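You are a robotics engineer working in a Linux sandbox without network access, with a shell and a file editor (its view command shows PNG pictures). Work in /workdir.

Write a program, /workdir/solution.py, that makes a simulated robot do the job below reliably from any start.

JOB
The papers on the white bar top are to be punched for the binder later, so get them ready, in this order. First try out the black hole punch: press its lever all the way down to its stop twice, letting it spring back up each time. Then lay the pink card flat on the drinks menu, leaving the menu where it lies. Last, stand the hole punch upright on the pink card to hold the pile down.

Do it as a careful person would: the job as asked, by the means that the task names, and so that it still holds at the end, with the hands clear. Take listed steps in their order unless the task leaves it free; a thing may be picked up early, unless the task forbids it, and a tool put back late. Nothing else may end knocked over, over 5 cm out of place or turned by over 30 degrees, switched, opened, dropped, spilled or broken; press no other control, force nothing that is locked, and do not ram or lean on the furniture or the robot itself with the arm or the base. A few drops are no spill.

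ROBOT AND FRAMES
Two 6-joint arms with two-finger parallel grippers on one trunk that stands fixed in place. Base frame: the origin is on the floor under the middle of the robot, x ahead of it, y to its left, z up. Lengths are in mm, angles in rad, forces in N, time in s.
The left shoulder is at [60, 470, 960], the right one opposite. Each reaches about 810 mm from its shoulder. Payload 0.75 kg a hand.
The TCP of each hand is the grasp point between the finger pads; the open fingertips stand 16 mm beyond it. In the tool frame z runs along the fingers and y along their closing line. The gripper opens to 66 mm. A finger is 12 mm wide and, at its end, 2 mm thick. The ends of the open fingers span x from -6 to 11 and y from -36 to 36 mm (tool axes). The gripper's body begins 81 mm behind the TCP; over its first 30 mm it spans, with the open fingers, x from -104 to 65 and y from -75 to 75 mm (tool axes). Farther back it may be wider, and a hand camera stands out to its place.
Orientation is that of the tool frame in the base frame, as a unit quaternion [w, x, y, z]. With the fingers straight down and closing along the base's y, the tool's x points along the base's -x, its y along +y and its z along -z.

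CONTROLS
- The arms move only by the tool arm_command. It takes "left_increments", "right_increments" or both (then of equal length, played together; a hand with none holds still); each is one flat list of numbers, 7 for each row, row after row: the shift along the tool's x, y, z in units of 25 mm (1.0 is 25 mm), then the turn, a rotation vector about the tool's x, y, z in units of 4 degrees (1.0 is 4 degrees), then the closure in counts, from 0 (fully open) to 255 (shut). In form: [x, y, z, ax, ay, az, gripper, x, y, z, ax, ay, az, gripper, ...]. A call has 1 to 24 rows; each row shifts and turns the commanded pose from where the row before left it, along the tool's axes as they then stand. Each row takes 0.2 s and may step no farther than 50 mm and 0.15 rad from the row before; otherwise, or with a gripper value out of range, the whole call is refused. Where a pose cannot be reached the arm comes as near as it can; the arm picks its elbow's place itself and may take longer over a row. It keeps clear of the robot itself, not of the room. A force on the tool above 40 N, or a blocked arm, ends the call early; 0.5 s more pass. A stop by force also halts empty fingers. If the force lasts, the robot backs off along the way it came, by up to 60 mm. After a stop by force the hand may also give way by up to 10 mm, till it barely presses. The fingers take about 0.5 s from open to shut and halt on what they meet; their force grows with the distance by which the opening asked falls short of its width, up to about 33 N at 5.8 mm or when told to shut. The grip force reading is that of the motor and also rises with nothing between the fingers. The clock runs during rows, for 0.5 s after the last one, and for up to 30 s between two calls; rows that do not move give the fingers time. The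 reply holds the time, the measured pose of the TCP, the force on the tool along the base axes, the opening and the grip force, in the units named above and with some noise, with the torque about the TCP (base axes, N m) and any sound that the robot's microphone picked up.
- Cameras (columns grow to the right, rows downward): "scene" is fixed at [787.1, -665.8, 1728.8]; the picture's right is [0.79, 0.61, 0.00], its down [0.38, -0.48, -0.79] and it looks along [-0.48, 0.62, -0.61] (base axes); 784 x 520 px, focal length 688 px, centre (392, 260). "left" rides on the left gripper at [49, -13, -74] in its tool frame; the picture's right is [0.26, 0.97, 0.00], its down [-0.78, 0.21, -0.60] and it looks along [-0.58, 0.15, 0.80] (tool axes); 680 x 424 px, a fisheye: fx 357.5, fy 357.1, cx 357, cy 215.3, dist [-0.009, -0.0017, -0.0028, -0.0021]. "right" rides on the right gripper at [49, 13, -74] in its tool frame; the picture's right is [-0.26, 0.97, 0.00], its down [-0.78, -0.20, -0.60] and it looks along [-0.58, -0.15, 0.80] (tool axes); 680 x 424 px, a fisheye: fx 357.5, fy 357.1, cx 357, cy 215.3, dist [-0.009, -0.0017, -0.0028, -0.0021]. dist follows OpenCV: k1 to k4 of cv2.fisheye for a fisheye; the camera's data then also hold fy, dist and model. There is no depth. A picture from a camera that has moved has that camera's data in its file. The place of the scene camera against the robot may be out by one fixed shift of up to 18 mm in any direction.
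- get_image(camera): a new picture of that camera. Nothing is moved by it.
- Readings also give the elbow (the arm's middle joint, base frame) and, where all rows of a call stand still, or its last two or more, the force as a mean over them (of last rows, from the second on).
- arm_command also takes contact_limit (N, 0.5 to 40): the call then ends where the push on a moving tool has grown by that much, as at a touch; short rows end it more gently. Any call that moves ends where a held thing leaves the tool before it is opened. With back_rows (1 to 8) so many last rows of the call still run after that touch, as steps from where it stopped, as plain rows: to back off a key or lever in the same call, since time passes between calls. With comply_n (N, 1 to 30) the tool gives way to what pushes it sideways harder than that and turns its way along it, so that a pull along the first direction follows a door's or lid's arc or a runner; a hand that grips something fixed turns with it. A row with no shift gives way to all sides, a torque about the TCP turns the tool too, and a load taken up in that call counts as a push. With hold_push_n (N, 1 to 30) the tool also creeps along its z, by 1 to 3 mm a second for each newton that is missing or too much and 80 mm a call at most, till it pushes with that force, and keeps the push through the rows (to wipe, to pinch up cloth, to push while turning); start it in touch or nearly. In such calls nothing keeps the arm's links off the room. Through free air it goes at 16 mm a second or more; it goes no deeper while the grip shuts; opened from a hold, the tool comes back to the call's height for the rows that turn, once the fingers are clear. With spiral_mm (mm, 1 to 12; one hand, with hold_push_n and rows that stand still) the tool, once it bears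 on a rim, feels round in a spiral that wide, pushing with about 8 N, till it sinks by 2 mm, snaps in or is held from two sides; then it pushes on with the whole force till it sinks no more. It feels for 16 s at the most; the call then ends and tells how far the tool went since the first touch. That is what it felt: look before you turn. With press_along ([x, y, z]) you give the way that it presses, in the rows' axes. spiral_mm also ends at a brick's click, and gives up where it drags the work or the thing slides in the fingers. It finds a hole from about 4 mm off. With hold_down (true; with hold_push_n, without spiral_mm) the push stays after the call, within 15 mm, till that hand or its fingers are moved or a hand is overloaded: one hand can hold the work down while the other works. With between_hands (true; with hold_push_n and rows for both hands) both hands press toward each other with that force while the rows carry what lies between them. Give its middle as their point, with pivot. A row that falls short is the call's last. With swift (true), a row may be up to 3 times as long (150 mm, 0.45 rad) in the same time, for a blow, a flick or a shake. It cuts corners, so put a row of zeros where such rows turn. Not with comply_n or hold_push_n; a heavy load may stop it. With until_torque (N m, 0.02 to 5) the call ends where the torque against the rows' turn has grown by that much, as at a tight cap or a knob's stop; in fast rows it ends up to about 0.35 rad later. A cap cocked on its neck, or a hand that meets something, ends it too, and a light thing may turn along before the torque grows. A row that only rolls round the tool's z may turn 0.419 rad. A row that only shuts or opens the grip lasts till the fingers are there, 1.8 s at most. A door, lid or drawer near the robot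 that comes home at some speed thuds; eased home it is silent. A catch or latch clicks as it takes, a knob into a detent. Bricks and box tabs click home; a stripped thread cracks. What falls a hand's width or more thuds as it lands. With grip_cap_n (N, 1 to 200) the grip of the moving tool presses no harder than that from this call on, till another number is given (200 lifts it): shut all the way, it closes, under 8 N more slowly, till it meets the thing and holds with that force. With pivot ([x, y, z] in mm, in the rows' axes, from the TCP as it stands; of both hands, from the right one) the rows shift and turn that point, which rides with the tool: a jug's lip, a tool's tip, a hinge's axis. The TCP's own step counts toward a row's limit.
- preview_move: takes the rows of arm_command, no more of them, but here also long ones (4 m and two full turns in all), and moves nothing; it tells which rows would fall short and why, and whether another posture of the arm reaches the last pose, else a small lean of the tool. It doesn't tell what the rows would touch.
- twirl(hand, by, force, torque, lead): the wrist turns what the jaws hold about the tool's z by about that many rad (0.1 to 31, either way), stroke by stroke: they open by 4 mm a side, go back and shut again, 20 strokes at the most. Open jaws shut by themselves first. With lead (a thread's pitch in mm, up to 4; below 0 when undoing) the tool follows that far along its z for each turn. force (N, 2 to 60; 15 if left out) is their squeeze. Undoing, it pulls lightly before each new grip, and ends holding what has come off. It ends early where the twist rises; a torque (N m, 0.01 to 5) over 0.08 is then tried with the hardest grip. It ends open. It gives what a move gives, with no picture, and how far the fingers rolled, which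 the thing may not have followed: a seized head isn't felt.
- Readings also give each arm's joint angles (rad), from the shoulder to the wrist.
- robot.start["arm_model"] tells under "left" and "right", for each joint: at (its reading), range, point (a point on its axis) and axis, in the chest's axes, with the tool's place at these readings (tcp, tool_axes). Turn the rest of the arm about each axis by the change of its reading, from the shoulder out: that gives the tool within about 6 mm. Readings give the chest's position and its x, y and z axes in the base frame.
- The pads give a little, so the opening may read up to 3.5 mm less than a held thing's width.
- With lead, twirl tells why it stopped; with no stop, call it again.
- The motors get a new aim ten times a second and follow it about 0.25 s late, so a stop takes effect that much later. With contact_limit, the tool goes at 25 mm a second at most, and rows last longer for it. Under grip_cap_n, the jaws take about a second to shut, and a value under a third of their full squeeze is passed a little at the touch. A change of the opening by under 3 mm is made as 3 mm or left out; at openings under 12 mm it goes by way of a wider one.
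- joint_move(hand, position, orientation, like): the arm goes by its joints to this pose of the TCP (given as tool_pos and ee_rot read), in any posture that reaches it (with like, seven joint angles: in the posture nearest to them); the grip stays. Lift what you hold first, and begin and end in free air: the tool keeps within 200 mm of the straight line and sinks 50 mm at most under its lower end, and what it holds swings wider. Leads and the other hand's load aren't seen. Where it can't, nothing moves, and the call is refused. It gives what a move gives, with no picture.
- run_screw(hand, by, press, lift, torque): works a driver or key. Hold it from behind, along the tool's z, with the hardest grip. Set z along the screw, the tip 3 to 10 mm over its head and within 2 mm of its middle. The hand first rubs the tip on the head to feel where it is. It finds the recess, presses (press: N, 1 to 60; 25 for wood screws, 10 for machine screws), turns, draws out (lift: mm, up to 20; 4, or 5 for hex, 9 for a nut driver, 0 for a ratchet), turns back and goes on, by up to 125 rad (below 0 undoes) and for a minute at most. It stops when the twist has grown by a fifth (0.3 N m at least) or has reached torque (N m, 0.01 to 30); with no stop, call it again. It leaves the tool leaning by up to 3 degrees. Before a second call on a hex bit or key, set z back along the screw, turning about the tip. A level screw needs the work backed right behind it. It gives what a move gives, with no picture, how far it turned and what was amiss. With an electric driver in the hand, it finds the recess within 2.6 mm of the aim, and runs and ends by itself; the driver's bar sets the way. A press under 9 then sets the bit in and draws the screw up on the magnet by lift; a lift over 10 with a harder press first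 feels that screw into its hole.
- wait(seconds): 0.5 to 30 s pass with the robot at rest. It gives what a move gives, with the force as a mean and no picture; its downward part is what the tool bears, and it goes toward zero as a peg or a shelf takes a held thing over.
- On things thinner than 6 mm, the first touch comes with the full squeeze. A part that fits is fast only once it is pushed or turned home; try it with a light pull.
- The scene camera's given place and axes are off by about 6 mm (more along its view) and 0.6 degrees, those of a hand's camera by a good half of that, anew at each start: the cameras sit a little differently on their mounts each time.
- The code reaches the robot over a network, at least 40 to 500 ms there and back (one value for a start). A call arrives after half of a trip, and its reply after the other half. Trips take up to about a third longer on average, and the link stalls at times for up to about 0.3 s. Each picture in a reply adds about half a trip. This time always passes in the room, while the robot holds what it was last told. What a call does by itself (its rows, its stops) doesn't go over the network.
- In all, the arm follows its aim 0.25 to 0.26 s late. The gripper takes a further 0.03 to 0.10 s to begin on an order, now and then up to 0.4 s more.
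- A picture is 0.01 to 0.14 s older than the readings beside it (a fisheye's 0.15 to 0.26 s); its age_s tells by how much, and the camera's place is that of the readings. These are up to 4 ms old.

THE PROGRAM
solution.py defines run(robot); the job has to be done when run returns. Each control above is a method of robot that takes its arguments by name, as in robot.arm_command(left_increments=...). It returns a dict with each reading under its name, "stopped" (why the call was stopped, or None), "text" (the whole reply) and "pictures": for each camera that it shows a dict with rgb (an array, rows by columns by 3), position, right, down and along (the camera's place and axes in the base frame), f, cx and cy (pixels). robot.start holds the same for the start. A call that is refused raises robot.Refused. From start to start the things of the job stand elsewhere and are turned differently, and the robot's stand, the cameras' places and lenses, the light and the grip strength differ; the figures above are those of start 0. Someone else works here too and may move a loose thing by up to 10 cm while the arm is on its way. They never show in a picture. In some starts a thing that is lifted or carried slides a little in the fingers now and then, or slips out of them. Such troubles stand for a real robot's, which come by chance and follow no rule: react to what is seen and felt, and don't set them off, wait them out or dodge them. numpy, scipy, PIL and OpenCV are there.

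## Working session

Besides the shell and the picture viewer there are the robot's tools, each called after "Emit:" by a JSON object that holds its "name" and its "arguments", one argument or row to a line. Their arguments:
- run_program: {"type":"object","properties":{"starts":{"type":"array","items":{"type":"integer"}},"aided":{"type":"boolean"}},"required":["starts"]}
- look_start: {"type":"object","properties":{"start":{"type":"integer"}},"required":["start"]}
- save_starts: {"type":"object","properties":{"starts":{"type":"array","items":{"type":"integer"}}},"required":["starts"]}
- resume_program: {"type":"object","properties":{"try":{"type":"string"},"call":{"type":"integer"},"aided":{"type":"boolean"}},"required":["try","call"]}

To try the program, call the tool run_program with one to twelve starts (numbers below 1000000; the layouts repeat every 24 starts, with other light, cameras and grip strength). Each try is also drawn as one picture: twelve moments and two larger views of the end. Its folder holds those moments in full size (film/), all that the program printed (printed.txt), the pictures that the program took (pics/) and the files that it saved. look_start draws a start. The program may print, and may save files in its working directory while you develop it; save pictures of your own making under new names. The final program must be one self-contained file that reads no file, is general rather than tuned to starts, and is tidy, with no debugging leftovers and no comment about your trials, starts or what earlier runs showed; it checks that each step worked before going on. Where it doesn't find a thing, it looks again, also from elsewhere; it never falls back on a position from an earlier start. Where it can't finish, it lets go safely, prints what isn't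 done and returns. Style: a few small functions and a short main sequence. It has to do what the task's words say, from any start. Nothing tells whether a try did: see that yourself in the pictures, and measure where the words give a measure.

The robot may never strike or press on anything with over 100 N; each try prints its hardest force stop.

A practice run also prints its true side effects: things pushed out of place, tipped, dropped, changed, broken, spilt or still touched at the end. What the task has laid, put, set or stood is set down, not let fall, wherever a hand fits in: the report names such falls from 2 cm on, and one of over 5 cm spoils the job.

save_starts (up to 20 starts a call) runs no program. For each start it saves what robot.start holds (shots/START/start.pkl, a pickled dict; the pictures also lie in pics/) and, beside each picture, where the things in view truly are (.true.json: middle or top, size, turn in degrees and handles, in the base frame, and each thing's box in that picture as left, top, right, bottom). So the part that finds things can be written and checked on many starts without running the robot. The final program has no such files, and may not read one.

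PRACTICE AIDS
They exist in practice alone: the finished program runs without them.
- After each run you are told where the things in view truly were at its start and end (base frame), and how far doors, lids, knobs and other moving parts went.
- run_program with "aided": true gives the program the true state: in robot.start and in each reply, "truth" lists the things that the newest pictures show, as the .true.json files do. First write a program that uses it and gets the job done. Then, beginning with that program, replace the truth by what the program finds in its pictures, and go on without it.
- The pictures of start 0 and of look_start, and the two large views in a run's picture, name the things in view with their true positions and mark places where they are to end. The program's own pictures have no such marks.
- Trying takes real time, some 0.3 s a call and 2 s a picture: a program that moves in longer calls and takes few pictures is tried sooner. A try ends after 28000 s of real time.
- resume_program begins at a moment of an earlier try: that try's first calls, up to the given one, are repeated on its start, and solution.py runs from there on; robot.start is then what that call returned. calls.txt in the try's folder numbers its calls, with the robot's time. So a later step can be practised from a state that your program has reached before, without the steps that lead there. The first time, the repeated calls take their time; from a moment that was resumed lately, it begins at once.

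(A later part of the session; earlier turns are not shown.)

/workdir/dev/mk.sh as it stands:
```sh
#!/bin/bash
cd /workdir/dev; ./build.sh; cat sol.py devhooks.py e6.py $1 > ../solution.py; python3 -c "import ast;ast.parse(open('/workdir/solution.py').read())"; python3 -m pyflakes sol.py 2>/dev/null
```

```bash
cd /workdir/dev/src; cat 30_vision.py
```

```text
# ------------------------------------------------------------------------------------------ vision

class Picture:
    """A picture with its lens and the features that tell the things from the bar."""

    def __init__(self, reply, name):
        self.name, data = name, reply["pictures"][name]
        self.given = shift(*data["position"])
        axes = np.column_stack([data["right"], data["down"], data["along"]])
        self.given[:3, :3] = Rotation.from_matrix(axes).as_matrix()
        self.focal = np.array([data["f"], data.get("fy", data["f"])])
        self.centre = np.array([data["cx"], data["cy"]]) - 0.5
        self.dist = data.get("dist")
        self.rgb = cv2.GaussianBlur(data["rgb"].astype(np.float32), (0, 0), 0.7) + 4
        self.clear = np.ones(self.rgb.shape[:2], np.float32)
        self.features = {}

    def project(self, points):
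        """The pixels of points given in the camera's frame."""
        if self.dist is None:
            return points[..., :2] / np.maximum(points[..., 2:], 1.0) * self.focal + self.centre
        angle = np.minimum(np.arctan2(np.hypot(points[..., 0], points[..., 1]), points[..., 2]), 1.5)
        radius = angle * np.polyval([*self.dist[::-1], 1], angle ** 2)
        return unit(points[..., :2]) * radius[..., None] * self.focal + self.centre

    def hide(self, view, parts, margin):
        """Marks the pixels that convex parts may cover. view takes them into the camera's frame."""
        cover = np.zeros(self.clear.shape, np.uint8)
        for part in parts:
            points = apply(view, np.linspace(part[:, None], part[None], 5).reshape(-1, 3))
            points = points[points[:, 2] > 0.3 * np.linalg.norm(points, axis=1)]
            if len(points) > 2:
                cv2.fillConvexPoly(cover, cv2.convexHull(self.project(points).astype(np.int32)), 1)
        self.clear[cv2.dilate(cover, np.ones((2 * margin + 1,) * 2, np.uint8)) > 0] = 0

    def balance(self, bar_points):
        """Measures colour and brightness against those of the bar top."""
        pixels = self.project(bar_points)
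        pixels = pixels[sample(self.clear, pixels) > 0]
        if len(pixels) < 20:
            return False
        colours = np.column_stack([sample(self.rgb[..., i], pixels) for i in range(3)])
        bright = colours[colours[:, 1] >= np.percentile(colours[:, 1], 30)]
        tint = np.median(bright / bright[:, 1:2], axis=0)
        red, green, blue = np.moveaxis(self.rgb / (tint * np.percentile(bright[:, 1], 30)), 2, 0).astype(np.float32)
        light = np.maximum(red, green)
        pink = np.clip(3 * np.minimum(red - green, 6 * (blue - green) + 0.1) / np.maximum(light, 0.7), 0, 1)
        stroke = cv2.morphologyEx(light, cv2.MORPH_BLACKHAT, np.ones((7, 7), np.uint8)) * (pink < 0.3)
        self.features = {"pink": pink, "light": light, "shade": -np.minimum(light, 1.1),
                         "dark": np.clip(2.5 * (0.85 - light), 0, 1), "ink": np.clip(20 * cv2.blur(stroke, (15, 15)), 0, 1)}
        return True


def sample(image, pixels):
    return map_coordinates(image, [pixels[..., 1], pixels[..., 0]], order=1)


def cast(eye, points, height):
    """Where the rays from the eye through the points meet the level at this height."""
    drop = np.maximum(eye[2] - points[..., 2:], 1.0)
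    return eye[:2] + (points[..., :2] - eye[:2]) * (eye[2] - height) / drop


def outline(parts, eye, spacing):
    """Points on a shape's silhouette as seen from the eye, and their tangents (anticlockwise)."""
    shadows = [cast(eye, part, 0).astype(np.float32) for part in parts]
    hulls = [cv2.convexHull(shadow) for shadow in shadows]
    points, tangents = [], []
    for part, shadow in zip(parts, shadows):
        corners = part[cv2.convexHull(shadow, returnPoints=False)[:, 0]]
        for a, b in zip(corners, np.roll(corners, -1, axis=0)):
            count = round(np.linalg.norm(b - a) / spacing)
            points += [a + (b - a) * (i + 0.5) / count for i in range(count)]
            tangents += [unit(b - a)] * count
    points, tangents = np.array(points), np.array(tangents)
    spots = cast(eye, points, 0)
    beside = spots + 1.5 * unit(cast(eye, points + tangents, 0) - spots) @ [[0, -1], [1, 0]]
    free = [all(cv2.pointPolygonTest(hull, tuple(spot), False) < 0 for hull in hulls) for spot in beside]
    return points[free], tangents[free]


def match(picture, camera, layers, around, reach, yaws, usable, favour=0.0):
    """For each yaw, the best score (1 is a perfect match) and place of a shape within reach of a place.

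    The picture is laid out on the bar and compared with the shape's silhouette. The camera's pose is taken
    from the bar's level, and layers are (feature, parts) pairs. The given place itself gains by favour.
    """
    cell, half = 3.0, 45
    height = max(part[:, 2].max() for part in layers[0][1]) / 2
    steps = [cell * np.arange(-(r // cell + half), r // cell + half + 1) for r in reach]
    grid = np.stack(np.meshgrid(around[0] + steps[0], around[1] + steps[1], [height]), -1)[:, :, 0]
    pixels = picture.project(apply(inverse(camera), grid))
    known = sample(picture.clear, pixels) * usable(grid)
    maps = [((2 * sample(picture.features[name], pixels) - 1) * known).astype(np.float32) for name, _ in layers]
    spots = grid[half:-half, half:-half, :2]
    nearness = favour * np.exp(-0.5 * np.square((spots - around[:2]) / 30).sum(2))
    matches = []
    for yaw in yaws:
        score = nearness * np.exp(-0.5 * (wrap(yaw - around[2]) / (12 * DEG)) ** 2)
        for (name, parts), seen in zip(layers, maps):
            inside = np.zeros((2 * half + 1,) * 2, np.uint8)
            for part in parts:
                corners = cast(camera[:3, 3], apply(placed([*around[:2], yaw]), part), height) - around[:2]
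                cv2.fillConvexPoly(inside, cv2.convexHull(((corners / cell + half) * 16).astype(np.int32)), 1, shift=4)
            rim = cv2.dilate(inside, np.ones((9, 9), np.uint8)) - inside
            template = 0.2 * inside / inside.sum() if name == "ink" else (inside / inside.sum() - rim / rim.sum()) / 2
            score = score + cv2.matchTemplate(seen, template.astype(np.float32), cv2.TM_CCORR)
        _, top, _, (column, row) = cv2.minMaxLoc(score)
        matches.append((top, *spots[row, column], yaw))
    return np.array(sorted(matches, reverse=True))


def find_steps(picture, feature, pixels, normals, span):
    """Along each normal: the offset at which the feature falls most, its fall, and whether all was in view."""
    offsets = np.arange(-span - 1.5, span + 1.6, 0.5)
    lines = pixels[:, None] + normals[:, None] * offsets[:, None]
    values = sample(picture.features[feature], lines)
    falls = values[:, :-6] - values[:, 6:]
    favoured = falls * np.exp(-0.5 * (offsets[3:-3] / span) ** 2)
    near = np.abs(np.arange(falls.shape[1]) - favoured.argmax(1)[:, None]) <= 4
    strength = (falls * near).max(1)
    weights = np.maximum(falls - 0.6 * strength[:, None], 1e-9) * near
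    return weights @ offsets[3:-3] / weights.sum(1), strength, sample(picture.clear, lines).min(1) > 0.5
```

```bash
cd /workdir/dev/src; cat 40_world.py 50_motion.py
```

```text
# ---------------------------------------------------------------------------------------- estimate

SIDES = ("left", "right")
BAR_LEVEL = 1035.0
LAYERS = {"punch": [("dark", PUNCH)], "card": [("pink", [CARD])], "menu": [("pink", [MENU_HEAD]), ("ink", [MENU_TEXT])]}
EDGES = {"punch": [("shade", PUNCH, 0.15)], "card": [("pink", [CARD], 0.25)],  # feature, parts, least step
         "menu": [("pink", [MENU_HEAD], 0.25), ("light", [MENU], 0.04)],
         "bar": [("light", [BAR], 0.2)], "fingers": [("shade", BLADES, 0.2)]}
SLACK = {"punch": 1.1, "card": 0.3, "menu": 0.3, "bar": 1.0, "fingers": 0.1}  # how far an outline may lie from the shape's
ANYWHERE = [150, 150, 1]
SPREADS = {"level": [2], "bar": [25, 1e-3, 2 * DEG], "scene camera": [12] * 3 + [0.6 * DEG] * 3,
           "jitter": [1] * 3 + [0.15 * DEG] * 3,
           **{side: np.array([0.8, 0.8, 1, 2, 2, 2]) * DEG for side in SIDES},
           **{side + " camera": [2.5, 2.5, 5] + [0.3 * DEG] * 3 for side in SIDES},
           **{name + suffix: ANYWHERE for name in LAYERS for suffix in ("", " moved")}}
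SLOT = {name: np.arange(end - len(spread), end) for (name, spread), end in
        zip(SPREADS.items(), np.cumsum([len(spread) for spread in SPREADS.values()]))}
PRIOR = np.concatenate(list(SPREADS.values())).astype(float)
Fit = namedtuple("Fit", "share cover mean cov")  # share of the outline in view that fits, share of it in view
SURPRISING = 25


def surprise(name, mean, cov):
    """The square of how far a thing seems to have moved, in standard deviations."""
    slot = SLOT[name + " moved"]
    return mean[slot] @ np.linalg.solve(cov[np.ix_(slot, slot)], mean[slot])


class World:
    """One Gaussian estimate of the joints' offsets, the cameras' errors, the bar and the things on it."""

    def __init__(self, robot):
        self.robot, self.readings = robot, robot.start
        self.linkages = {side: Linkage(robot.start, side) for side in SIDES}
        self.mean, self.cov = np.zeros(len(PRIOR)), np.diag(PRIOR ** 2)
        self.found, self.unsure = set(), set(LAYERS)  # unsure: not seen since it was last touched
        self.held = {}  # name: the side that holds it, and its pose in the tool frame
        self.presses = 0

    def __getitem__(self, name):
        return self.mean[SLOT[name]]

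    @property
    def level(self):
        return BAR_LEVEL + self["level"][0]

    def reading(self, side):
        return np.delete(self.readings[side + "_joint angles"], 2)

    def joints(self, side):
        return self.reading(side) + self[side]

    def tool(self, side):
        return self.linkages[side].pose(self.joints(side))

    def frame(self, name):
        return shift(z=self.level) @ placed(self[name])

    def inland(self, points):
        """How far points lie behind the bar's near edge."""
        x, _, yaw = self["bar"]
        return (points[..., 0] - x) * np.cos(yaw) + points[..., 1] * np.sin(yaw)

    def expect(self, name, place, spread=ANYWHERE):
        """Replaces what is known of a thing's place."""
        slot = SLOT[name]
        self.mean[slot] = place
        self.cov[slot] = self.cov[:, slot] = 0
        self.cov[slot, slot] = np.square(spread)

    def touched(self, name, place):
        """Notes that a thing should now lie at about this place."""
        self.expect(name, place, [20, 20, 20 * DEG])
        self.unsure.add(name)

    def released(self, name):
        side, hold = self.held.pop(name)
        pose = self.tool(side) @ hold
        self.touched(name, [*pose[:2, 3], np.arctan2(pose[1, 0], pose[0, 0])])

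    def camera(self, picture, mean):
        """A picture's true camera pose, with the bar's level as height zero."""
        pose, name = picture.given, picture.name
        if name in SIDES:
            linkage, q = self.linkages[name], self.reading(name)
            pose = linkage.pose(q + mean[SLOT[name]]) @ inverse(linkage.pose(q)) @ pose @ nudge(mean[SLOT["jitter"]])
        return shift(z=-BAR_LEVEL - mean[SLOT["level"]][0]) @ pose @ nudge(mean[SLOT[name + " camera"]])

    def view(self, picture, name, mean):
        """The pose of a thing in a picture's camera frame."""
        if name == "fingers":
            as_read = self.linkages[picture.name].pose(self.reading(picture.name))
            return inverse(picture.given @ nudge(mean[SLOT[picture.name + " camera"]])) @ as_read @ FLIP
        place = mean[SLOT[name]] + (mean[SLOT[name + " moved"]] if name in LAYERS else 0)
        return inverse(self.camera(picture, mean)) @ placed(place)

    def carried(self, picture, name):
        """The pose of a held thing in a picture's camera frame."""
        side, hold = self.held[name]
        return inverse(self.camera(picture, self.mean)) @ raised(self.tool(side) @ hold, -self.level)

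    def take(self, camera):
        """A picture with the robot blanked out, or None if it shows too little of the bar."""
        picture = Picture(self.robot.get_image(camera=camera), camera)
        back = inverse(self.camera(picture, self.mean))
        for side in SIDES:
            parts = finger_parts(self.readings[side + "_width"]) + (HAND_PARTS if side != camera else [])
            parts = [apply(self.tool(side), part) for part in parts]
            if side != camera:
                parts += [(link[[0, -1], None] + box(*[(-30, 30)] * 3)).reshape(-1, 3)
                          for link in self.linkages[side].links(self.joints(side))]
            picture.hide(back @ shift(z=-self.level), parts, 14 if side == camera else 6)
        return picture if picture.balance(apply(back, box(range(400, 760, 15), range(-600, 600, 15), (0,)))) else None

    def see(self, camera):
        """Takes a picture into the estimate, and returns the names of the things that it shows well."""
        picture, seen = self.take(camera), set()
        if picture is None:
            return seen
        if "bar" not in self.found:
            self.find_bar(picture)
        if camera in SIDES and camera not in self.found and self.readings[camera + "_width"] > 65:
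            seen |= {camera} if self.refine(picture, "fingers", 0.8) else set()
        for name in self.held:
            picture.hide(self.carried(picture, name), SHAPES[name], 10)
        for name in [name for name in LAYERS if name not in self.held]:
            clear = picture.clear.copy()
            if name == "card" and "menu" in self.found:  # the menu's head is pink too
                picture.hide(self.view(picture, "menu", self.mean), [MENU_HEAD], 3)
            seen |= {name} if self.locate(picture, name) else set()
            picture.clear = clear
            if name != "menu" and name in seen | self.found - self.unsure:
                picture.hide(self.view(picture, name, self.mean), SHAPES[name], 3)
        self.keep_unmoved(seen & set(LAYERS))
        if self.inland(self.camera(picture, self.mean)[:3, 3]) > 45:  # from in front, the bar's side passes for its top
            seen |= {"edge"} if self.refine(picture, "bar", 0.7) else set()
        self.expect("jitter", 0, SPREADS["jitter"])
        self.found |= seen
        self.unsure -= seen
        return seen

    def find_bar(self, picture):
        xs, back = np.arange(200, 520, 3.0), inverse(self.camera(picture, self.mean))
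        pixels = picture.project(apply(back, box(xs, range(-500, 500, 10), (0,)))).reshape(len(xs), -1, 2)
        known = sample(picture.clear, pixels)
        dark = (sample(picture.features["dark"], pixels) * known).sum(1) > 0.6 * known.sum(1)
        self.mean[SLOT["bar"][0]] = xs[dark].max(initial=xs[0])
        self.found.add("bar")

    def over_bar(self, picture, points):
        """Whether the bar top lies behind these points, so that a dark thing there stands out."""
        depth = self.inland(cast(self.camera(picture, self.mean)[:3, 3], points, 0))
        return (depth > 6) & (depth < 640)

    def refine(self, picture, name, share):
        """Takes in an outline that is about where it is expected, if so much of it fits."""
        fit = self.fit(picture, name, self.mean, (35, 15, 9))
        if fit.share > share:
            self.mean, self.cov = fit.mean, fit.cov
        return fit.share > share

    def locate(self, picture, name):
        """Takes in the best fit of a thing. A glimpse may confirm its place, but not give it a new one."""
        def merit(fit):
            same = name in self.found and surprise(name, fit.mean, fit.cov) < SURPRISING
            glimpse = same and name not in self.unsure
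            enough = fit.share > (0.65 if same else 0.7) and fit.cover > (0.25 if glimpse else 0.45)
            return enough * (fit.share + 0.2 * fit.cover + 0.1 * same)

        best = max((self.fit(picture, name, guess, (15, 9)) for guess in self.search(picture, name)), key=merit, default=None)
        if best is None or not merit(best):
            return False
        self.mean, self.cov = best.mean, best.cov
        return True

    def search(self, picture, name):
        """Guesses of the estimate with a thing where the picture may show it: near where it was, or else anywhere."""
        def matches(around, reach, yaws, favour=0.0):
            return match(picture, eye, LAYERS[name], np.array(around), reach, around[2] + yaws * DEG,
                         lambda points: self.over_bar(picture, points) if name == "punch" else 1, favour)

        eye, half = self.camera(picture, self.mean), 90 if name == "card" else 180
        if name in self.found:
            if unit(eye[:3, 3] - [*self[name][:2], 0])[2] < 0.35:  # too flat a view
                return []
            rough = matches(self[name], (140, 140), np.arange(-half, half, 6), 0.08)
        else:
            place = matches((self["bar"][0] + 180, 0, 0), (230, 600), np.arange(-half, half, 15))[0, 1:]
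            rough = matches(place, (60, 60), np.arange(-half, half, 6))
        rough, guesses = rough[rough[:, 0] > max(0.3, rough[0, 0] - 0.2)], []
        while len(rough) and len(guesses) < (5 if name == "punch" else 1):
            place = matches(rough[0, 1:], (9, 9), np.arange(-6, 7, 2))[0, 1:]
            rough = rough[np.abs(wrap(rough[:, 3] - place[2])) > 40 * DEG]
            guesses.append(self.mean.copy())
            guesses[-1][SLOT[name + " moved"]] = place - self[name]
        return guesses

    def edges(self, picture, name, mean, span):
        """A thing's outline as the picture shows it: rows of point, pixel and normal; how many could show; of how many."""
        view, rows, total = self.view(picture, name, mean), [], 0
        for feature, parts, least in EDGES[name]:
            points, tangents = outline(parts, inverse(view)[:3, 3], 3 if name == "fingers" else 7)
            pixels = picture.project(apply(view, points))
            normals = unit(picture.project(apply(view, points + tangents)) - pixels) @ [[0, 1], [-1, 0]]
            offsets, steps, clear = find_steps(picture, feature, pixels, normals, span)
            if name == "fingers":
                clear = points[:, 2] < 12
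            elif name == "punch":
                clear &= self.over_bar(picture, apply(self.camera(picture, mean) @ view, points))
            elif feature == "light":
                clear &= points[:, 0] == 0 if name == "bar" else (points[:, 1] < MENU_HEAD[0, 1] - 5) & (steps > least)
            rows.append(np.column_stack([points, pixels + normals * offsets[:, None], normals, steps > least])[clear])
            total += len(points) * (feature != "light")
        rows = np.vstack(rows)
        return rows[rows[:, 7] > 0, :7], len(rows), max(total, 1)

    def fit(self, picture, name, guess, spans):
        """The estimate that fits a thing's outline to the picture, starting from a guess."""
        def misses(state):
            pixels = picture.project(apply(self.view(picture, name, state), rows[:, :3]))
            return ((pixels - rows[:, 3:5]) * rows[:, 5:]).sum(1)

        mean, steps = guess, np.diag(np.minimum(PRIOR, 1) * 1e-4)
        prior = np.linalg.inv(self.cov / np.outer(PRIOR, PRIOR)) / np.outer(PRIOR, PRIOR)
        noise = 1.5 * np.hypot(1, SLACK[name] * picture.focal[0] / np.linalg.norm(self.view(picture, name, guess)[:3, 3]))
        for span in (*spans, 2.5 * noise, 2 * noise):
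            rows, in_view, total = self.edges(picture, name, mean, span)
            miss, start = misses(mean), mean
            slope = np.column_stack([(misses(mean + step) - miss) / step.max() for step in steps])
            for _ in range(4):
                weight = 1 / (1 + (3 * (miss + slope @ (mean - start)) / span) ** 2) / noise ** 2
                cov = np.linalg.inv(prior + slope.T * weight @ slope)
                mean = start + cov @ (prior @ (guess - start) - slope.T * weight @ miss)
        share = np.exp(-(misses(mean) / noise) ** 4).sum() / max(in_view, 20)
        return Fit(share, in_view / total, mean, (cov + cov.T) / 2)

    def keep_unmoved(self, names):
        """Things that are where they were tighten the calibration; the others get their new places."""
        names = sorted(names)
        while names:
            name = min(names, key=lambda name: surprise(name, self.mean, self.cov))
            slot = SLOT[name + " moved"]
            if name in self.found and surprise(name, self.mean, self.cov) < SURPRISING:
                gain = self.cov[:, slot] @ np.linalg.inv(self.cov[np.ix_(slot, slot)])
                self.mean, self.cov = self.mean - gain @ self.mean[slot], self.cov - gain @ self.cov[slot]
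            else:
                merge = np.eye(len(PRIOR))
                merge[SLOT[name], slot] = 1
                self.mean, self.cov = merge @ self.mean, merge @ self.cov @ merge.T
            self.expect(name + " moved", 0)
            names.remove(name)


# ------------------------------------------------------------------------------------------ motion

class Trouble(Exception):
    """A step cannot be done as planned."""


def aimed(azimuth, dip, roll):
    """The tool turned so that it points along the azimuth and down by dip. At roll 0 the fingers close level."""
    return turn("z", azimuth) @ turn("y", np.pi / 2 + dip) @ turn("z", roll)


def tip_at(point, attitude):
    """The tool's pose with the shut fingertips at a point."""
    return shift(*point) @ attitude @ shift(*-TIP)


def raised(pose, height):
    return shift(z=height) @ pose


def along(poses, step=10, turn_step=4 * DEG):
    """Poses in small steps on the straight lines through the given ones."""
    chain = [poses[0]]
    for a, b in zip(poses, poses[1:]):
        twist = unnudge(inverse(a) @ b)
        count = int(max(np.linalg.norm(twist[:3]) / step, np.linalg.norm(twist[3:]) / turn_step)) + 1
        chain += [a @ nudge(twist * (i + 1) / count) for i in range(count)]
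    return chain


def surface_points(parts, count):
    return np.vstack([np.unique(np.linspace(part[:, None], part[None], count).reshape(-1, 3), axis=0) for part in parts])


class Arm:
    """Moves one arm to true poses, making up for its offsets, its sag and its friction."""
    BENT = 57 * DEG  # with a straighter elbow the joints' friction reads as a force near the robot's limit
    HAND = surface_points(HAND_PARTS, 3)
    FINGERS = {opening: surface_points(finger_parts(opening), 4) for opening in (0, 66)}

    def __init__(self, world, side):
        self.world, self.side, self.linkage = world, side, world.linkages[side]
        self.home = self.goal = self.aim = world.reading(side)  # the joints are told aim so that they read goal
        self.sag, self.lead = np.zeros(6), np.zeros(6)  # sag beyond the usual; the side from which friction is led
        self.opening = 66
        self.mount = inverse(self.linkage.pose(self.home)) @ Picture(world.robot.start, side).given
        self.take_over()

    @property
    def pose(self):
        """Where the tool was last sent."""
        return self.linkage.pose(self.goal + self.world[self.side])

    @property
    def tip(self):
        """Where the shut fingertips are."""
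        return apply(self.world.tool(self.side), TIP)

    def bearing(self, point):
        return np.arctan2(*(point[:2] - self.linkage.shoulder[:2])[::-1])

    def clearance(self, q, fingers=66, punch=PUNCH, bar=True):
        """The least distance of the arm from the bar and these parts of the punch. fingers is their opening, or None."""
        points = self.HAND if fingers is None else np.vstack([self.HAND, self.FINGERS[fingers]])
        links = np.vstack(self.linkage.links(q))
        radii = np.r_[np.zeros(len(points)), np.full(len(links), 35)]
        points = np.vstack([apply(self.linkage.pose(q), points), links])
        gaps = [np.column_stack([points[:, 2] - self.world.level, -self.world.inland(points)])] * bar
        if "punch" in self.world.found:
            local = apply(inverse(self.world.frame("punch")), points)
            gaps += [np.maximum(part.min(0) - local, local - part.max(0)) for part in punch]
        return min((np.linalg.norm(np.maximum(gap, 0), axis=1) + np.minimum(gap.max(1), 0) - radii).min() for gap in gaps)

    def solve(self, poses, leap=np.inf):
        """The joint angles for a chain of poses, or None if it is out of reach."""
        path = []
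        for pose in poses:
            path.append(self.linkage.solve(pose))
            if path[-1] is None or len(path) > 1 and np.abs(path[-1] - path[-2]).max() > leap:
                return None

    def strain(self, poses):
        """A cost for stretching and for coming near the joints' limits in these poses; infinite if out of reach."""
        path = self.solve(poses)
        if path is None:
            return np.inf
        room = np.minimum(path - self.linkage.low, self.linkage.high - path).min(0)
        return 4 * np.exp(-room / (10 * DEG)).sum() + max(self.BENT - path[:, 2].min(), 0) / (6 * DEG)

    def passes(self, poses, margin, **checks):
        """Whether the straight lines through the poses are in reach and clear by the margin."""
        path = self.solve(along(poses, 20, 8 * DEG), 40 * DEG)
        return path is not None and all(self.clearance(q, **checks) >= margin for q in path[::-1])

    def command(self, goal):
        """What the joints must be told so that they come to rest at the goal."""
        reach = np.linalg.norm(self.linkage.frames(goal)[1][:2, 3] - self.linkage.shoulder[:2]) / 500
        weight = np.array([0, 1.35 * reach, 0.4, 0, 0, 0]) * DEG
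        friction = np.array([0.15, 0.3 + 0.8 * reach, 0.45, 0.12, 0.2, 0.15]) * DEG
        return goal - weight - self.sag + friction * self.lead

    def take_over(self):
        """Makes the commanded pose known, as it is not at the start or after a stop."""
        self.goal, self.lead = self.world.reading(self.side), np.zeros(6)
        self.aim = self.command(self.goal)
        pose = self.linkage.pose(self.aim)
        try:
            self.world.readings = self.world.robot.joint_move(
                hand=self.side, position=pose[:3, 3].tolist(), like=np.insert(self.aim, 2, 0).tolist(),
                orientation=np.roll(Rotation.from_matrix(pose[:3, :3]).as_quat(), 1).tolist())
        except self.world.robot.Refused:
            self.aim = self.goal

    def follow(self, path, opening=None):
        """Goes through true joint angles, one row each where the limits allow. Returns why it stopped, if it did."""
        openings = np.linspace(self.opening, self.opening if opening is None else opening, len(path) + 1)[1:]
        rows = []
        for q, self.opening in zip(path, openings):
            goal = q - self.world[self.side]
            self.lead = np.clip(self.lead + (goal - self.goal) / (0.08 * DEG), -1, 1)
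            aim = self.command(goal)
            step = unnudge(inverse(self.linkage.pose(self.aim)) @ self.linkage.pose(aim))
            count = int(max(np.linalg.norm(step[:3]) / 40, np.linalg.norm(step[3:]) / 0.12)) + 1
            poses = [self.linkage.pose(part) for part in np.linspace(self.aim, aim, count + 1)]
            rows += [[*unnudge(inverse(a) @ b) / np.repeat([25, 4 * DEG], 3), 255 * (1 - self.opening / 66)]
                     for a, b in zip(poses, poses[1:])]
            self.goal, self.aim = goal, aim
        for start in range(0, len(rows), 24):
            increments = {self.side + "_increments": np.ravel(rows[start:start + 24]).tolist()}
            reply = self.world.readings = self.world.robot.arm_command(**increments)
            if reply["stopped"] or "out of reach" in reply["text"]:
                self.take_over()
                return reply["stopped"] or "out of reach"
        return None

    def settle(self, tolerance):
        """In free air: learns the sag, and corrects until the tool is within the tolerance of its goal."""
        for _ in range(4):
            if np.linalg.norm((self.pose - self.world.tool(self.side))[:3, 3]) < tolerance:
                return
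            miss = self.goal - self.world.reading(self.side)
            self.sag = self.sag - 0.8 * np.clip(miss, -2 * DEG, 2 * DEG)
            self.lead = np.where(np.abs(miss) > 0.12 * DEG, np.sign(miss), self.lead)
            self.follow([self.goal + self.world[self.side]])

    def line(self, *poses, step=10, opening=None):
        """Moves the tool along straight lines through the poses."""
        path = self.solve(along([self.pose, *poses], step)[1:], 40 * DEG)
        stopped = "out of reach" if path is None else self.follow(path, opening)
        if stopped:
            raise Trouble(f"the {self.side} arm was held up ({stopped})")

    def attempt(self, *poses):
        """Moves the tool straight through the poses, and tells whether it got there."""
        try:
            self.line(*poses)
        except Trouble:
            return False
        return True

    def grip(self, opening):
        """Opens or shuts the fingers where they are, and returns their width."""
        self.opening = opening
        self.follow([self.goal + self.world[self.side]] * 3)
        return self.world.readings[self.side + "_width"]

    def route(self, q):
        """A way through free air to true joint angles, with the shoulder leaning back as far as is needed."""
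        here, routes = self.goal + self.world[self.side], []
        enough = min(45, self.clearance(here), self.clearance(q)) - 5
        for lean in np.arange(0, 57, 7) * DEG:
            corners = [here, here - [0, lean, 0, 0, 0, 0], q - [0, lean, 0, 0, 0, 0], q]
            path = [part for a, b in zip(corners, corners[1:]) if np.any(a != b)
                    for part in np.linspace(a, b, int(np.abs(b - a).max() / 0.1) + 2)[1:]] + [q]
            routes.append((min(self.clearance(part) for part in path), path))
            if routes[-1][0] >= enough:
                break
        room, path = max(routes, key=lambda route: route[0])
        if room < min(enough, 12):
            raise Trouble(f"the {self.side} arm has no clear way")
        return path

    def travel(self, q, opening=66):
        self.sag = np.zeros(6)
        for _ in range(3):
            stopped = self.follow(self.route(q), opening)
            if not stopped:
                return
        raise Trouble(f"the {self.side} arm was held up on its way ({stopped})")

    def park(self):
        rest = self.home - [0, 8 * DEG, 0, 0, 0, 0]
        if np.abs(self.goal - rest).max() > 10 * DEG:
            self.travel(rest + self.world[self.side])

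    def look(self, point, roll=None):
        """Points the hand camera at a spot on the bar, as steeply as the reach allows, and takes a picture."""
        target = np.r_[point[:2], self.world.level]
        sight = unit(self.mount[:3, 2] - 0.2 * self.mount[:3, 1])
        here, options = self.goal + self.world[self.side], []
        rolls = np.arange(-150, 151, 30) * DEG if roll is None else roll + np.array([-20, 0, 20]) * DEG
        for swing, dip, spin, distance in product(np.arange(-45, 46, 15) * DEG, np.arange(20, 91, 10) * DEG, rolls,
                                                  (230, 270, 320, 380, 450)):
            pose = aimed(self.bearing(target) + swing, dip, spin)
            ray = pose[:3, :3] @ sight
            pose[:3, 3] = target - distance * ray - pose[:3, :3] @ self.mount[:3, 3]
            q = self.linkage.solve(pose) if ray[2] < -0.45 else None
            if q is not None and q[2] > self.BENT:
                options.append((np.arccos(-ray[2]) / DEG + distance / 5 + np.abs(q - here).max() / DEG / 8, q))
        for _, q in sorted(options, key=lambda option: option[0]):
            if self.clearance(q) > 50:
                self.travel(q)
                return self.world.see(self.side)
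        return set()
```

```bash
cd /workdir/dev/src; cat 60_plans.py 70_steps.py
```

```text
# ------------------------------------------------------------------------------------------- plans
# A planner yields plans, the best first: an arm and the poses that its tool goes through.

def ranked(options):
    """The plans that are in reach among options (cost, arm, poses), the cheapest first."""
    rated = [(cost + arm.strain(poses), arm, poses) for cost, arm, poses in options]
    return (option[1:] for option in sorted(rated, key=lambda option: option[0]) if option[0] < np.inf)


def first(plans, purpose):
    plan = next(plans, None)
    if plan is None:
        raise Trouble(f"no way to {purpose}")
    return plan


def gap(shape, place, other_shape, other_place):
    """The distance between the footprints of two things, by their separating axes; below 0 where they overlap."""
    a, b = apply(placed(place), shape)[:, :2], apply(placed(other_place), other_shape)[:, :2]
    angles = np.add.outer([place[2], other_place[2]], np.arange(4) * np.pi / 2).ravel()
    axes = np.array([np.cos(angles), np.sin(angles)])
    return ((a @ axes).min(0) - (b @ axes).max(0)).max()


def fingertip_attitudes(arm, point):
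    """Ways to hold the hand for work with the shut fingertips, each with a cost."""
    for swing, dip, roll in product((0, -25, 25), (65, 55, 45, 38, 32), (0, -40, 40, -90, 90)):
        yield abs(swing) / 25 + (65 - dip) / 8 + abs(roll) / 40, aimed(arm.bearing(point) + swing * DEG, dip * DEG, roll * DEG)


def plan_press(world, arms):
    """Poses: above the lever, just over it, with the lever at its stop, and as far beyond that as may be asked."""
    hinge = world.frame("punch") @ shift(*HINGE)
    up, down = apply(hinge, HANDLE - HINGE), apply(hinge @ turn("x", STROKE), HANDLE - HINGE)
    points = [up + [0, 0, 60], up + [0, 0, 8], down, down - [0, 0, 80]]
    options = [(cost, arm, [tip_at(point, attitude) for point in points])
               for arm in arms for cost, attitude in fingertip_attitudes(arm, up)]
    return ((arm, poses) for arm, poses in ranked(options)
            if arm.passes(poses[:1], 25) and arm.passes(poses[:3], 15, fingers=None))


def pinch_depth(world, place):
    """How far behind the bar's edge the card's middle is to lie, so that it juts out enough but does not fall."""
    return max(CARD_HOLD, world.inland(place[:2]) - world.inland(apply(placed(place), CARD)).min() - 40)


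def plan_slide(world, arms):
    """Poses: above the card, then on it along a way to the bar's edge. A long way ends a little short, to be safe."""
    card, inward = world["card"], placed(world["bar"])[:3, 0]
    depth = pinch_depth(world, card)
    short = 14 if world.inland(card[:2]) - depth > 40 else 0
    on_menu = gap(CARD, card, MENU, world["menu"]) < 0
    for aside in sorted(range(-240, 241, 20), key=abs):
        corner = card + [0, aside, 0]
        end = corner - inward * (world.inland(corner[:2]) - depth)
        for way in ([card, end], [card, corner, end]):
            places = np.vstack([np.linspace(a, b, 10) for a, b in zip(way, way[1:])])
            room = [min(gap(CARD, place, MENU, world["menu"]) + 200 * on_menu,
                        gap(CARD, place, PUNCH[0], world["punch"])) for place in places]
            if min(room) < min(room[0] - 2, 15) or gap(CARD, end, MENU, world["menu"]) < (20 if short else 5):
                continue
            if next(plan_pinch(world, arms, end), None) is None:
                break
            stops = [card] + [place + inward * max(depth + short - world.inland(place[:2]), 0) for place in way[1:]]
            points = [np.r_[place[:2], world.level + CARD_THICK] + 8 * inward for place in stops]
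            options = [(cost, arm, [tip_at(point, attitude) for point in [points[0] + [0, 0, 70], *points]])
                       for arm in arms for cost, attitude in fingertip_attitudes(arm, np.mean(points, 0))]
            yield from ((arm, poses) for arm, poses in ranked(options)
                        if arm.passes(poses[:1], 25) and arm.passes(poses, 15, fingers=None)
                        and arm.passes([raised(pose, -12) for pose in poses[1:]], 8, fingers=0, bar=False))


def plan_pinch(world, arms, place=None):
    """Poses for a card that juts out: before it, at it, and lifted. Only where it can then be laid on the menu."""
    edge = raised(world.frame("bar"), CARD_THICK / 2)
    card = world.frame("card") if place is None else raised(placed(place), world.level)
    middle, options = apply(inverse(edge), card[:3, 3]), []
    for azimuth, aside, roll in product(range(-50, 51, 10), range(-60, 61, 6), (-90, 90)):
        pose = edge @ tip_at([-6 - abs(azimuth) / 10, middle[1] + aside, 0], aimed(azimuth * DEG, 0, roll * DEG))
        pads = apply(inverse(card) @ pose, TIP + box((-4, 4), (0,), (0, -13)))
        askew = abs(apply(inverse(pose), card[:3, 3])[0] - TIP[0])
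        if np.all(np.abs(pads[:, :2]) < CARD.max(0)[:2]) and askew < 25:
            poses = [pose @ shift(z=-60), pose, raised(pitched(pose, inverse(pose) @ card), CARD_LIFT)]
            options += [(askew / 5 + abs(azimuth) / 30, arm, poses) for arm in arms]
    for arm, poses in ranked(options):
        if (arm.passes(poses[:1], 20) and arm.passes(poses[:2], 12, fingers=None) and arm.passes(poses[1:], 8, fingers=None)
                and next(plan_lay(world, arm, poses[2], inverse(poses[1]) @ card), None)):
            yield arm, poses


def pitched(pose, hold):
    """A level tool turned nose down about the far end of the card that it holds, until the hand clears the bar."""
    far = apply(hold, CARD)[:, 2].max()
    angle = np.arctan2(75, far + 81) + np.arcsin(18 / np.hypot(75, far + 81))
    return pose @ shift(z=far) @ turn("x", angle * np.sign(pose[2, 1])) @ shift(z=-far)


def plan_lay(world, arm, start, hold):
    """Poses for a held card: above the menu, touching it, let down on the lower fingertip, drawn back, and clear."""
    menu, options = raised(world.frame("menu"), MENU_THICK), []
    card = apply(hold, CARD)
    inside = np.arange(-30, 15)[np.all(np.abs(apply(inverse(hold), box((TIP[0],), (0,), range(-30, 15)))[:, :2]) < CARD.max(0)[:2], 1)]
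    near = inside.min(initial=5)
    for yaw, shunt in product(range(0, 360, 15), (-12, -35, 12)):
        target = menu @ placed([0, shunt, yaw * DEG])
        beyond = (np.abs(apply(placed([0, shunt, yaw * DEG]), CARD)) - MENU.max(0))[:, :2].max()
        flat = target @ inverse(hold)
        azimuth, roll = np.arctan2(flat[1, 2], flat[0, 2]), np.sign(start[2, 1]) * np.pi / 2
        touch = pitched(flat, hold)
        for dip in (55, 47, 40):
            attitude = aimed(azimuth, dip * DEG, roll)
            under = [np.r_[apply(flat, [TIP[0], 0, z])[:2], menu[2, 3] + 4] for z in (near + 7, near - 22)]
            low, back = (tip_at(point + attitude[:3, 1] * np.sign(roll) * LAY_OPENING / 2, attitude) for point in under)
            cost = (55 - dip) / 6 + max(beyond + 8, 0) / 3 + abs(shunt + 12) / 12
            options.append((cost, arm, [raised(touch, CARD_LIFT), touch, low, back, raised(back, 60)]))
    return ((arm, poses) for arm, poses in ranked(options)
            if arm.passes(poses, 9, fingers=None) and arm.passes([start, poses[0]], 12, fingers=0))


def lever_grips():
    """Poses in the punch's frame for pinching the lever by its faces, each with a cost."""
    for swing, roll, extra in product(range(-60, 61, 15), (-90, 90), (3, 6, 9)):
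        pose = shift(*LEVER_GRIP) @ turn("x", -LEVER_SLOPE) @ aimed((90 + swing) * DEG, extra * DEG, roll * DEG)
        yield (swing / 25) ** 2 + extra / 3, shift(x=0.45 * swing) @ pose @ shift(x=-TIP[0])


def plan_lift(world, arms):
    """Poses for the punch: before its lever, pinching it, and lifted. Only where it can then be stood on the card."""
    frame = world.frame("punch")
    options = [(cost, arm, [frame @ grip @ shift(z=-65), frame @ grip, raised(frame @ grip, PUNCH_LIFT)])
               for cost, grip in lever_grips() for arm in arms]
    return ((arm, poses) for arm, poses in ranked(options) if arm.passes(poses, 9, fingers=None, punch=[])
            and next(plan_stand(world, arm, poses[2], inverse(poses[1]) @ frame), None))


def plan_stand(world, arm, start, hold):
    """Poses for the held punch: above the card, standing on it, and drawn back."""
    card, options = raised(world.frame("card"), MENU_THICK + CARD_THICK), []
    for yaw, shunt in product(range(0, 360, 10), (0, -12, 12)):
        pose = card @ placed([shunt, 0, yaw * DEG]) @ inverse(hold)
        swing = np.linalg.norm(unnudge(inverse(start) @ pose)[3:]) / DEG
        cost = swing / 40 + abs(wrap(yaw, 90)) / 30 + abs(shunt) / 4
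        options.append((cost, arm, [raised(pose, PUNCH_LIFT), pose, pose @ shift(z=-65)]))
    return ((arm, poses) for arm, poses in islice(ranked(options), 25)
            if arm.passes([start, *poses], 9, fingers=None, punch=[]))


def pushed(place, contact, force, length):
    """The places that the punch goes through while a fingertip pushes it so far, at a point and in a direction of its own."""
    spin = (contact[0] * force[1] - contact[1] * force[0]) / FOOT_RADIUS ** 2
    speed = np.linalg.norm(force[:2] + spin * np.array([-contact[1], contact[0]]))
    places = [place]
    for _ in range(8):
        places.append(places[-1] + placed([0, 0, places[-1][2]])[:3, :3] @ [*force[:2], spin] * length / speed / 8)
    return places


def awkwardness(world, arms, place):
    """Roughly how far a wrist would have to stretch to take the punch from a place to the card."""
    def stretch(arm):
        azimuths = place[2] + np.array([55, 90, 125]) * DEG
        wrists = place[:2] - 220 * np.column_stack([np.cos(azimuths), np.sin(azimuths)])
        to_card = np.linalg.norm(world["card"][:2] - arm.linkage.shoulder[:2]) - 755
        return np.linalg.norm(wrists - arm.linkage.shoulder[:2], axis=1).min() + 20 * max(to_card, 0)

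    return min(stretch(arm) for arm in arms)


def plan_nudge(world, arms):
    """Poses for turning the punch by a push near a corner: above, beside it, along the push, drawn back and above again."""
    place, options = world["punch"], []
    room = min(gap(PUNCH[0], place, MENU, world["menu"]) - 2, 25)
    for face, end, slant, length in product(range(4), (-1, 1), (0, 15 * DEG), (40, 65, 90)):
        inward = turn("z", face * np.pi / 2)[:3, :3]
        half = np.abs(inward.T @ PUNCH[0].max(0))
        contact = inward @ [-half[0], end * (half[1] - 17), 8]
        places = pushed(place, contact, inward @ [np.cos(slant), end * np.sin(slant), 0], length)
        gain = awkwardness(world, arms, place) - awkwardness(world, arms, places[-1])
        if gain < 5 or min(gap(PUNCH[0], p, MENU, world["menu"]) for p in places) < room or world.inland(places[-1][:2]) < 80:
            continue
        points = [apply(raised(placed(p), world.level), contact - away * inward[:, 0])
                  for p, away in [(place, 18), *((p, 0) for p in places[::2]), (places[-1], 15)]]
        for arm in arms:
            for cost, attitude in fingertip_attitudes(arm, points[1]):
                poses = [tip_at(point, attitude) for point in points]
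                options.append((cost / 3 - gain / 8, arm, [poses[0] @ shift(z=-90), *poses, poses[-1] @ shift(z=-90)]))
    return ((arm, poses) for arm, poses in ranked(options)
            if arm.passes(poses[:1], 15) and arm.passes(poses, 12, fingers=None, punch=[])
            and arm.passes(poses[:2], 6, fingers=0, bar=False) and arm.passes(poses[2:3], 2, fingers=0, punch=PUNCH[1:]))


# ------------------------------------------------------------------------------------------- steps

def alone(arms, arm):
    """Parks every arm but this one."""
    for other in arms:
        if other is not arm:
            other.park()
    return arm


def survey(world, arms):
    """Searches the bar, and has each hand look at the things from several sides, which calibrates it."""
    alone(arms, None)
    world.see("scene")
    for arm, own, way in zip(arms, ("punch", "card"), (1, -1)):
        for y in way * np.array([400, 200, 0]):
            if not set(LAYERS) <= world.found:
                arm.look([world["bar"][0] + 180, y], 0)
        for name, roll in (("menu", -130), (own, -50), (own, 40), ("menu", 120)):
            if name in world.found:
                arm.look(world[name], way * roll * DEG)
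        arm.park()
    missing = {*LAYERS, "edge"} - world.found
    if missing:
        raise Trouble("cannot find the " + " or the ".join(sorted(missing)))


def find(world, arms, name):
    """Looks for a thing from above, then from other sides, and then anywhere on the bar."""
    nearest = sorted(arms, key=lambda arm: np.linalg.norm(arm.linkage.shoulder[:2] - world[name][:2]))
    for arm, roll in product(nearest, (None, -70 * DEG, 70 * DEG)):
        if name in alone(arms, arm).look(world[name], roll) or name in world.see("scene"):
            return
    world.found.remove(name)
    world.unsure.add(name)
    world.expect(name, world[name])
    survey(world, arms)


def find_things(world, arms):
    if not {*LAYERS, "edge"} <= world.found:
        survey(world, arms)
    while world.unsure:
        find(world, arms, min(world.unsure))


def apart(place, other):
    """How far the corners of a thing lie from those of the same thing at another place."""
    return np.hypot(*(place - other)[:2]) + 70 * abs(wrap(place[2] - other[2]))


def approach(world, arms, name, planner, opening):
    """Brings a hand to the first pose of a plan for a thing, and plans anew if anything has been moved meanwhile."""
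    confirmed = False
    for _ in range(5):
        places = {thing: world[thing] for thing in LAYERS}
        arm, poses = first(planner(world, arms), f"get at the {name}")
        stage = raised(poses[0], 60)
        if not arm.passes(poses[:1], 40) and arm.passes([stage, poses[0]], 10):
            alone(arms, arm).travel(arm.linkage.solve(stage), opening)
            arm.line(poses[0])
        else:
            alone(arms, arm).travel(arm.linkage.solve(poses[0]), opening)
        arm.settle(2)
        if name not in world.see(arm.side) | world.see("scene") and not confirmed:
            find(world, arms, name)
            confirmed = True
        elif all(apart(world[thing], place) < 10 for thing, place in places.items()):
            return arm, [placed(world[name]) @ inverse(placed(places[name])) @ pose for pose in poses]
    raise Trouble(f"the {name} is not where it was seen")


def press_lever(world, arms):
    """Presses the lever with the shut fingertips until the force rises but it sinks no further, and lets it spring back."""
    arm, (above, over, down, _) = approach(world, arms, "punch", plan_press, 0)
    arm.line(over)
    arm.settle(2)
    world.touched("punch", world["punch"])
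    arm.line(down)
    heights, firm = [np.inf] * 2, False
    for depth in range(4, 81, 4):
        heights.append(arm.tip[2] - apply(down, TIP)[2])
        push = world.readings[arm.side + "_ft_force"][2]
        print("push", push, round(heights[-1], 1))
        firm = push > 30 or push > 26 and heights[-3] - heights[-1] < 1.5
        if firm or heights[-1] < -12:
            break
        if not arm.attempt(raised(down, -depth)):
            firm = push > 20
            break
    arm.line(over, above)
    if not firm or abs(heights[-1]) > 9:
        raise Trouble("the lever was not felt at its stop")
    world.presses += 1
    if "punch" not in world.see(arm.side) | world.see("scene"):
        raise Trouble("the lever was not seen to spring back")


def slide_card(world, arms):
    """Drags the card towards the bar's edge with a fingertip."""
    arm, (_, *way) = approach(world, arms, "card", plan_slide, 0)
    arm.line(raised(way[0], 8))
    arm.settle(2)
    world.touched("card", world["card"] + [*(way[-1] - way[0])[:2, 3], 0])
    for depth in (10, 15, 20):
        arm.line(raised(way[0], -depth))
        if arm.tip[2] > apply(arm.pose, TIP)[2] + 6:
            break
    arm.line(*[raised(pose, -depth) for pose in way[1:]], raised(way[-1], 40), step=8)


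def take(world, arm, name, poses, least):
    """Pinches a thing by its faces, which reads at least this wide, and lifts it. Returns its pose in the tool frame."""
    _, at, lifted = poses
    for pose in (at @ shift(z=-30), at):
        arm.line(pose)
        arm.settle(1.5)
    hold = inverse(arm.pose) @ world.frame(name)
    world.held[name] = arm.side, hold
    if not least < arm.grip(0) < least + 12:
        raise Trouble(f"the fingers missed the {name}")
    arm.line(lifted, step=5)
    return hold


def carry(world, arm, hold, onto, planner):
    """Brings a held thing above another, and follows that one if it has been moved meanwhile. Returns the plan's poses."""
    width = world.readings[arm.side + "_width"]
    for _ in range(5):
        place = world[onto]
        _, poses = first(planner(world, arm, arm.pose, hold), f"reach the {onto}")
        arrived = arm.attempt(raised(arm.pose, max(poses[0][2, 3] - arm.pose[2, 3], 0)), poses[0])
        if world.readings[arm.side + "_width"] < width / 3:
            raise Trouble("the load has slipped out")
        arm.settle(3)
        world.see("scene")
        if arrived and apart(world[onto], place) < 10:
            return poses
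    raise Trouble(f"cannot get above the {onto}")


def lay_card(world, arms):
    """Slides the card until it juts out over the bar's edge; once it does, takes it and lays it on the menu."""
    card = world["card"]
    if world.inland(card[:2]) > pinch_depth(world, card) + 6 or not next(plan_pinch(world, arms), None):
        return slide_card(world, arms)
    arm, poses = approach(world, arms, "card", plan_pinch, 36)
    hold = take(world, arm, "card", poses, 0.3)
    _, touch, low, back, clear = carry(world, arm, hold, "menu", plan_lay)
    arm.line(touch, step=5)
    world.released("card")
    arm.grip(24)
    arm.line(low, step=5, opening=LAY_OPENING)
    arm.line(back, clear, step=5)


def turn_punch(world, arms):
    """Pushes the punch at a corner of its base, to bring its lever round to a hand."""
    arm, (_, beside, *push) = approach(world, arms, "punch", plan_nudge, 0)
    arm.line(beside)
    arm.settle(2)
    world.touched("punch", world["punch"])
    arm.line(*push, step=6)


def stand_punch(world, arms):
    """Turns the punch until a hand can get at its lever; once it can, takes it and stands it on the card."""
    if not next(plan_lift(world, arms), None):
        return turn_punch(world, arms)
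    arm, poses = approach(world, arms, "punch", plan_lift, 44)
    hold = take(world, arm, "punch", poses, 4)
    arm.settle(3)
    _, standing, back = carry(world, arm, hold, "card", plan_stand)
    put_down(world, arm, "punch", standing)
    arm.line(back)


def put_down(world, arm, name, pose):
    """Lowers a held thing until it bears on what is under it, and opens the fingers clear of it."""
    arm.line(raised(pose, -6), step=4)
    world.released(name)
    arm.grip(44)
    arm.sag = np.zeros(6)
    arm.line(pose)
    arm.settle(2)


def let_go(world, arms):
    """After a trouble: sets down what a hand holds, parks the arms and has the things looked at again."""
    for arm in arms:
        for name, (side, hold) in list(world.held.items()):
            if side == arm.side:
                height = np.vstack([apply(arm.pose @ hold, part) for part in SHAPES[name]])[:, 2].min() - world.level
                put_down(world, arm, name, raised(arm.pose, min(3 - height, 0)))
        if arm.clearance(arm.goal + world[arm.side]) < 25:
            arm.attempt(arm.pose @ shift(z=-60)) or arm.attempt(raised(arm.pose, 60))
    alone(arms, None)
    pile = list(SHAPES)
    world.unsure |= {name for i, name in enumerate(pile)
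                     if all(gap(SHAPES[name][0], world[name], SHAPES[top][0], world[top]) > 0 for top in pile[:i])}
    world.see("scene")


def lies_on(world, name, below, reach):
    """Whether a thing has been seen with its middle this near to that of another, along that one's sides."""
    offset = apply(inverse(world.frame(below)), world.frame(name)[:3, 3])[:2]
    return not {name, below} & world.unsure and np.all(np.abs(offset) < reach)


def remaining(world):
    """The steps that are not yet done, in their order."""
    steps = [("find the things on the bar", find_things, not world.unsure and "edge" in world.found),
             ("press the punch's lever twice", press_lever, world.presses >= 2),
             ("lay the card on the menu", lay_card, lies_on(world, "card", "menu", (38, 65))),
             ("stand the punch on the card", stand_punch, lies_on(world, "punch", "card", (26, 18)))]
    return [(words, step) for words, step, done in steps if not done]


def succeeds(words, step, world, arms):
    try:
        step(world, arms)
    except Trouble as trouble:
        print(f"Trying to {words}: {trouble}.")
        return False
    return True


def run(robot):
    world = World(robot)
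    arms = [Arm(world, side) for side in SIDES]
    troubles = 0
    for _ in range(60):
        if not remaining(world) or troubles >= 7:
            break
        if not succeeds(*remaining(world)[0], world, arms):
            troubles += 1
            succeeds("let go", let_go, world, arms)
    succeeds("park the arms", lambda *_: alone(arms, None), world, arms)
    print("Not done: " + "; ".join(words for words, _ in remaining(world)) + "." if remaining(world) else "All done.")
```

```bash
cd /workdir/dev; cat devhooks.py e6.py rp.py ed.py; ls /workdir/runs/009_start1; ./mk.sh; wc -l ../solution.py
```

```text
# ---- development hooks
import pickle,time as _time,traceback,sys as _sys
np.set_printoptions(suppress=True,linewidth=220,precision=1)
NAMES={'punch':'hole punch','card':'booking card','menu':'laminated drinks menu'}
class Spy:
    def __init__(s,r): s.r=r;s.start=r.start;s.Refused=r.Refused;s.log=[];s.truth={t['name']:t for t in r.start.get('truth',[])};s.n=0;s.t=r.start['time_s'];s.states=[]
    def __getattr__(s,n):
        def f(**k):
            out=getattr(s.r,n)(**k);s.n+=1;s.log.append((n,k,out));s.t=out.get('time_s',s.t)
            s.truth.update({t['name']:t for t in out.get('truth',[])})
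            if out.get('stopped'): print('   !! stopped',s.n,out['stopped'],'|',out['text'][:200].replace('\n',' '))
            for key in out:
                if 'sound' in key and out[key]: print('   ~~ sound',s.n,out[key])
            return out
        return f
def report(w,tag):
    T=w.robot.truth;o=[]
    for n in NAMES:
        if NAMES[n] in T and n in w.found:
            t=T[NAMES[n]];e=w[n]-[*t['centre'][:2],t['yaw']*DEG];e[2]=wrap(e[2],np.pi if n=='card' else 2*np.pi)/DEG;o.append(f'{n} err {e}')
        elif n in w.found: o.append(f'{n} {w[n]/[1,1,DEG]}')
    print(f'[{w.robot.n}] t={w.robot.t:.0f}',tag,*o,'bar',w['bar'][[0,2]]/[1,DEG],'lev',round(w.level,1))
def status(a,tag=''):
    w=a.world;r=w.readings;h=a.side
    print(f'[{w.robot.n}] t={r["time_s"]:.0f}',tag,h[0],'tip',a.tip-[0,0,w.level],'miss',a.tip-apply(a.pose,TIP),'dq',(w.reading(h)-a.goal)/DEG,'F',r[h+'_ft_force'],'w',r[h+'_width'],r[h+'_grasp_force'])
_see=World.see
def _see2(w,camera,*a,**k):
    w.robot.states.append((w.robot.n,camera,w.mean.copy(),w.cov.copy(),set(w.found),set(w.unsure),dict(w.held)))
    r=_see(w,camera,*a,**k);report(w,f'see {camera[0]} {"".join(x[0] for x in sorted(r))}');return r
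World.see=_see2
def _traced(name):
    f=getattr(Arm,name)
    def g(a,*p,**k):
        try: return f(a,*p,**k)
        finally: status(a,'  '+name)
    setattr(Arm,name,g)
for _n in ('line','grip','travel'): _traced(_n)
import builtins as _b
_LOG=[]
def print(*a,**k):
    line=' '.join(str(x) for x in a);_LOG.append(line)
    if line.startswith(('Trying','Not done','All done','   !!','   ~~','Traceback')): _b.print(line[:230])
def wrap_run(body):
    def run(robot):
        spy=Spy(robot)
        try: body(spy)
        except Exception: _b.print(traceback.format_exc())
        finally:
            pickle.dump((robot.start,spy.log,spy.states),open('log.pkl','wb'));open('trace.txt','w').write('\n'.join(_LOG)+'\n')
    return run
def _step(name):
    f=globals()[name]
    def g(w,*a,**k):
        print(f'== {name} t={w.robot.t:.0f} call {w.robot.n}')
        return f(w,*a,**k)
    globals()[name]=g
for _n in ('press_lever','slide_card','take','carry','turn_punch','let_go','survey'): _step(_n)
run=wrap_run(run)
"""restore the world as it was before a logged see()"""
import pickle,types
from sol import *
import sol
np.set_printoptions(suppress=True,linewidth=200,precision=1)
NAMES={'punch':'hole punch','card':'booking card','menu':'laminated drinks menu'}
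def load(run): return pickle.load(open(f'/workdir/runs/{run}/log.pkl','rb'))
def restore(data,call):
    s,log,states=data;st=[x for x in states if x[0]==call-1][0]
    w=World(types.SimpleNamespace(start=s,get_image=lambda camera: log[call-1][2],joint_move=lambda **k: s,Refused=KeyError))
    w.mean,w.cov,w.found=st[2].copy(),st[3].copy(),set(st[4]);w.unsure=set()
    if len(st)>5: w.unsure,w.held=set(st[5]),dict(st[6])
    arms=[Arm(w,h) for h in SIDES]
    for n,k,r in log[:call-1]:
        if 'left_joint angles' in r and n!='get_image': w.readings=r
    for a in arms: a.goal=a.aim=w.reading(a.side)
    T={}
    for r in [s]+[x[2] for x in log[:call]]: T.update({t['name']:t for t in r.get('truth',[])})
    return w,arms,st[1],{n:np.array([*T[m]['centre'][:2],T[m]['yaw']*DEG]) for n,m in NAMES.items() if m in T}
def edit(p,*pairs):
    s=open(p).read()
    for a,b in pairs:
        assert s.count(a)==1,(p,a,s.count(a))
        s=s.replace(a,b)
    open(p,'w').write(s)
def between(p,a,b,new):
    s=open(p).read();i=s.index(a);j=s.index(b,i) if b else len(s);open(p,'w').write(s[:i]+new+s[j:])
calls.txt
film
film.png
log.pkl
pics
printed.txt
solution.py
trace.txt
1239 ../solution.py
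```

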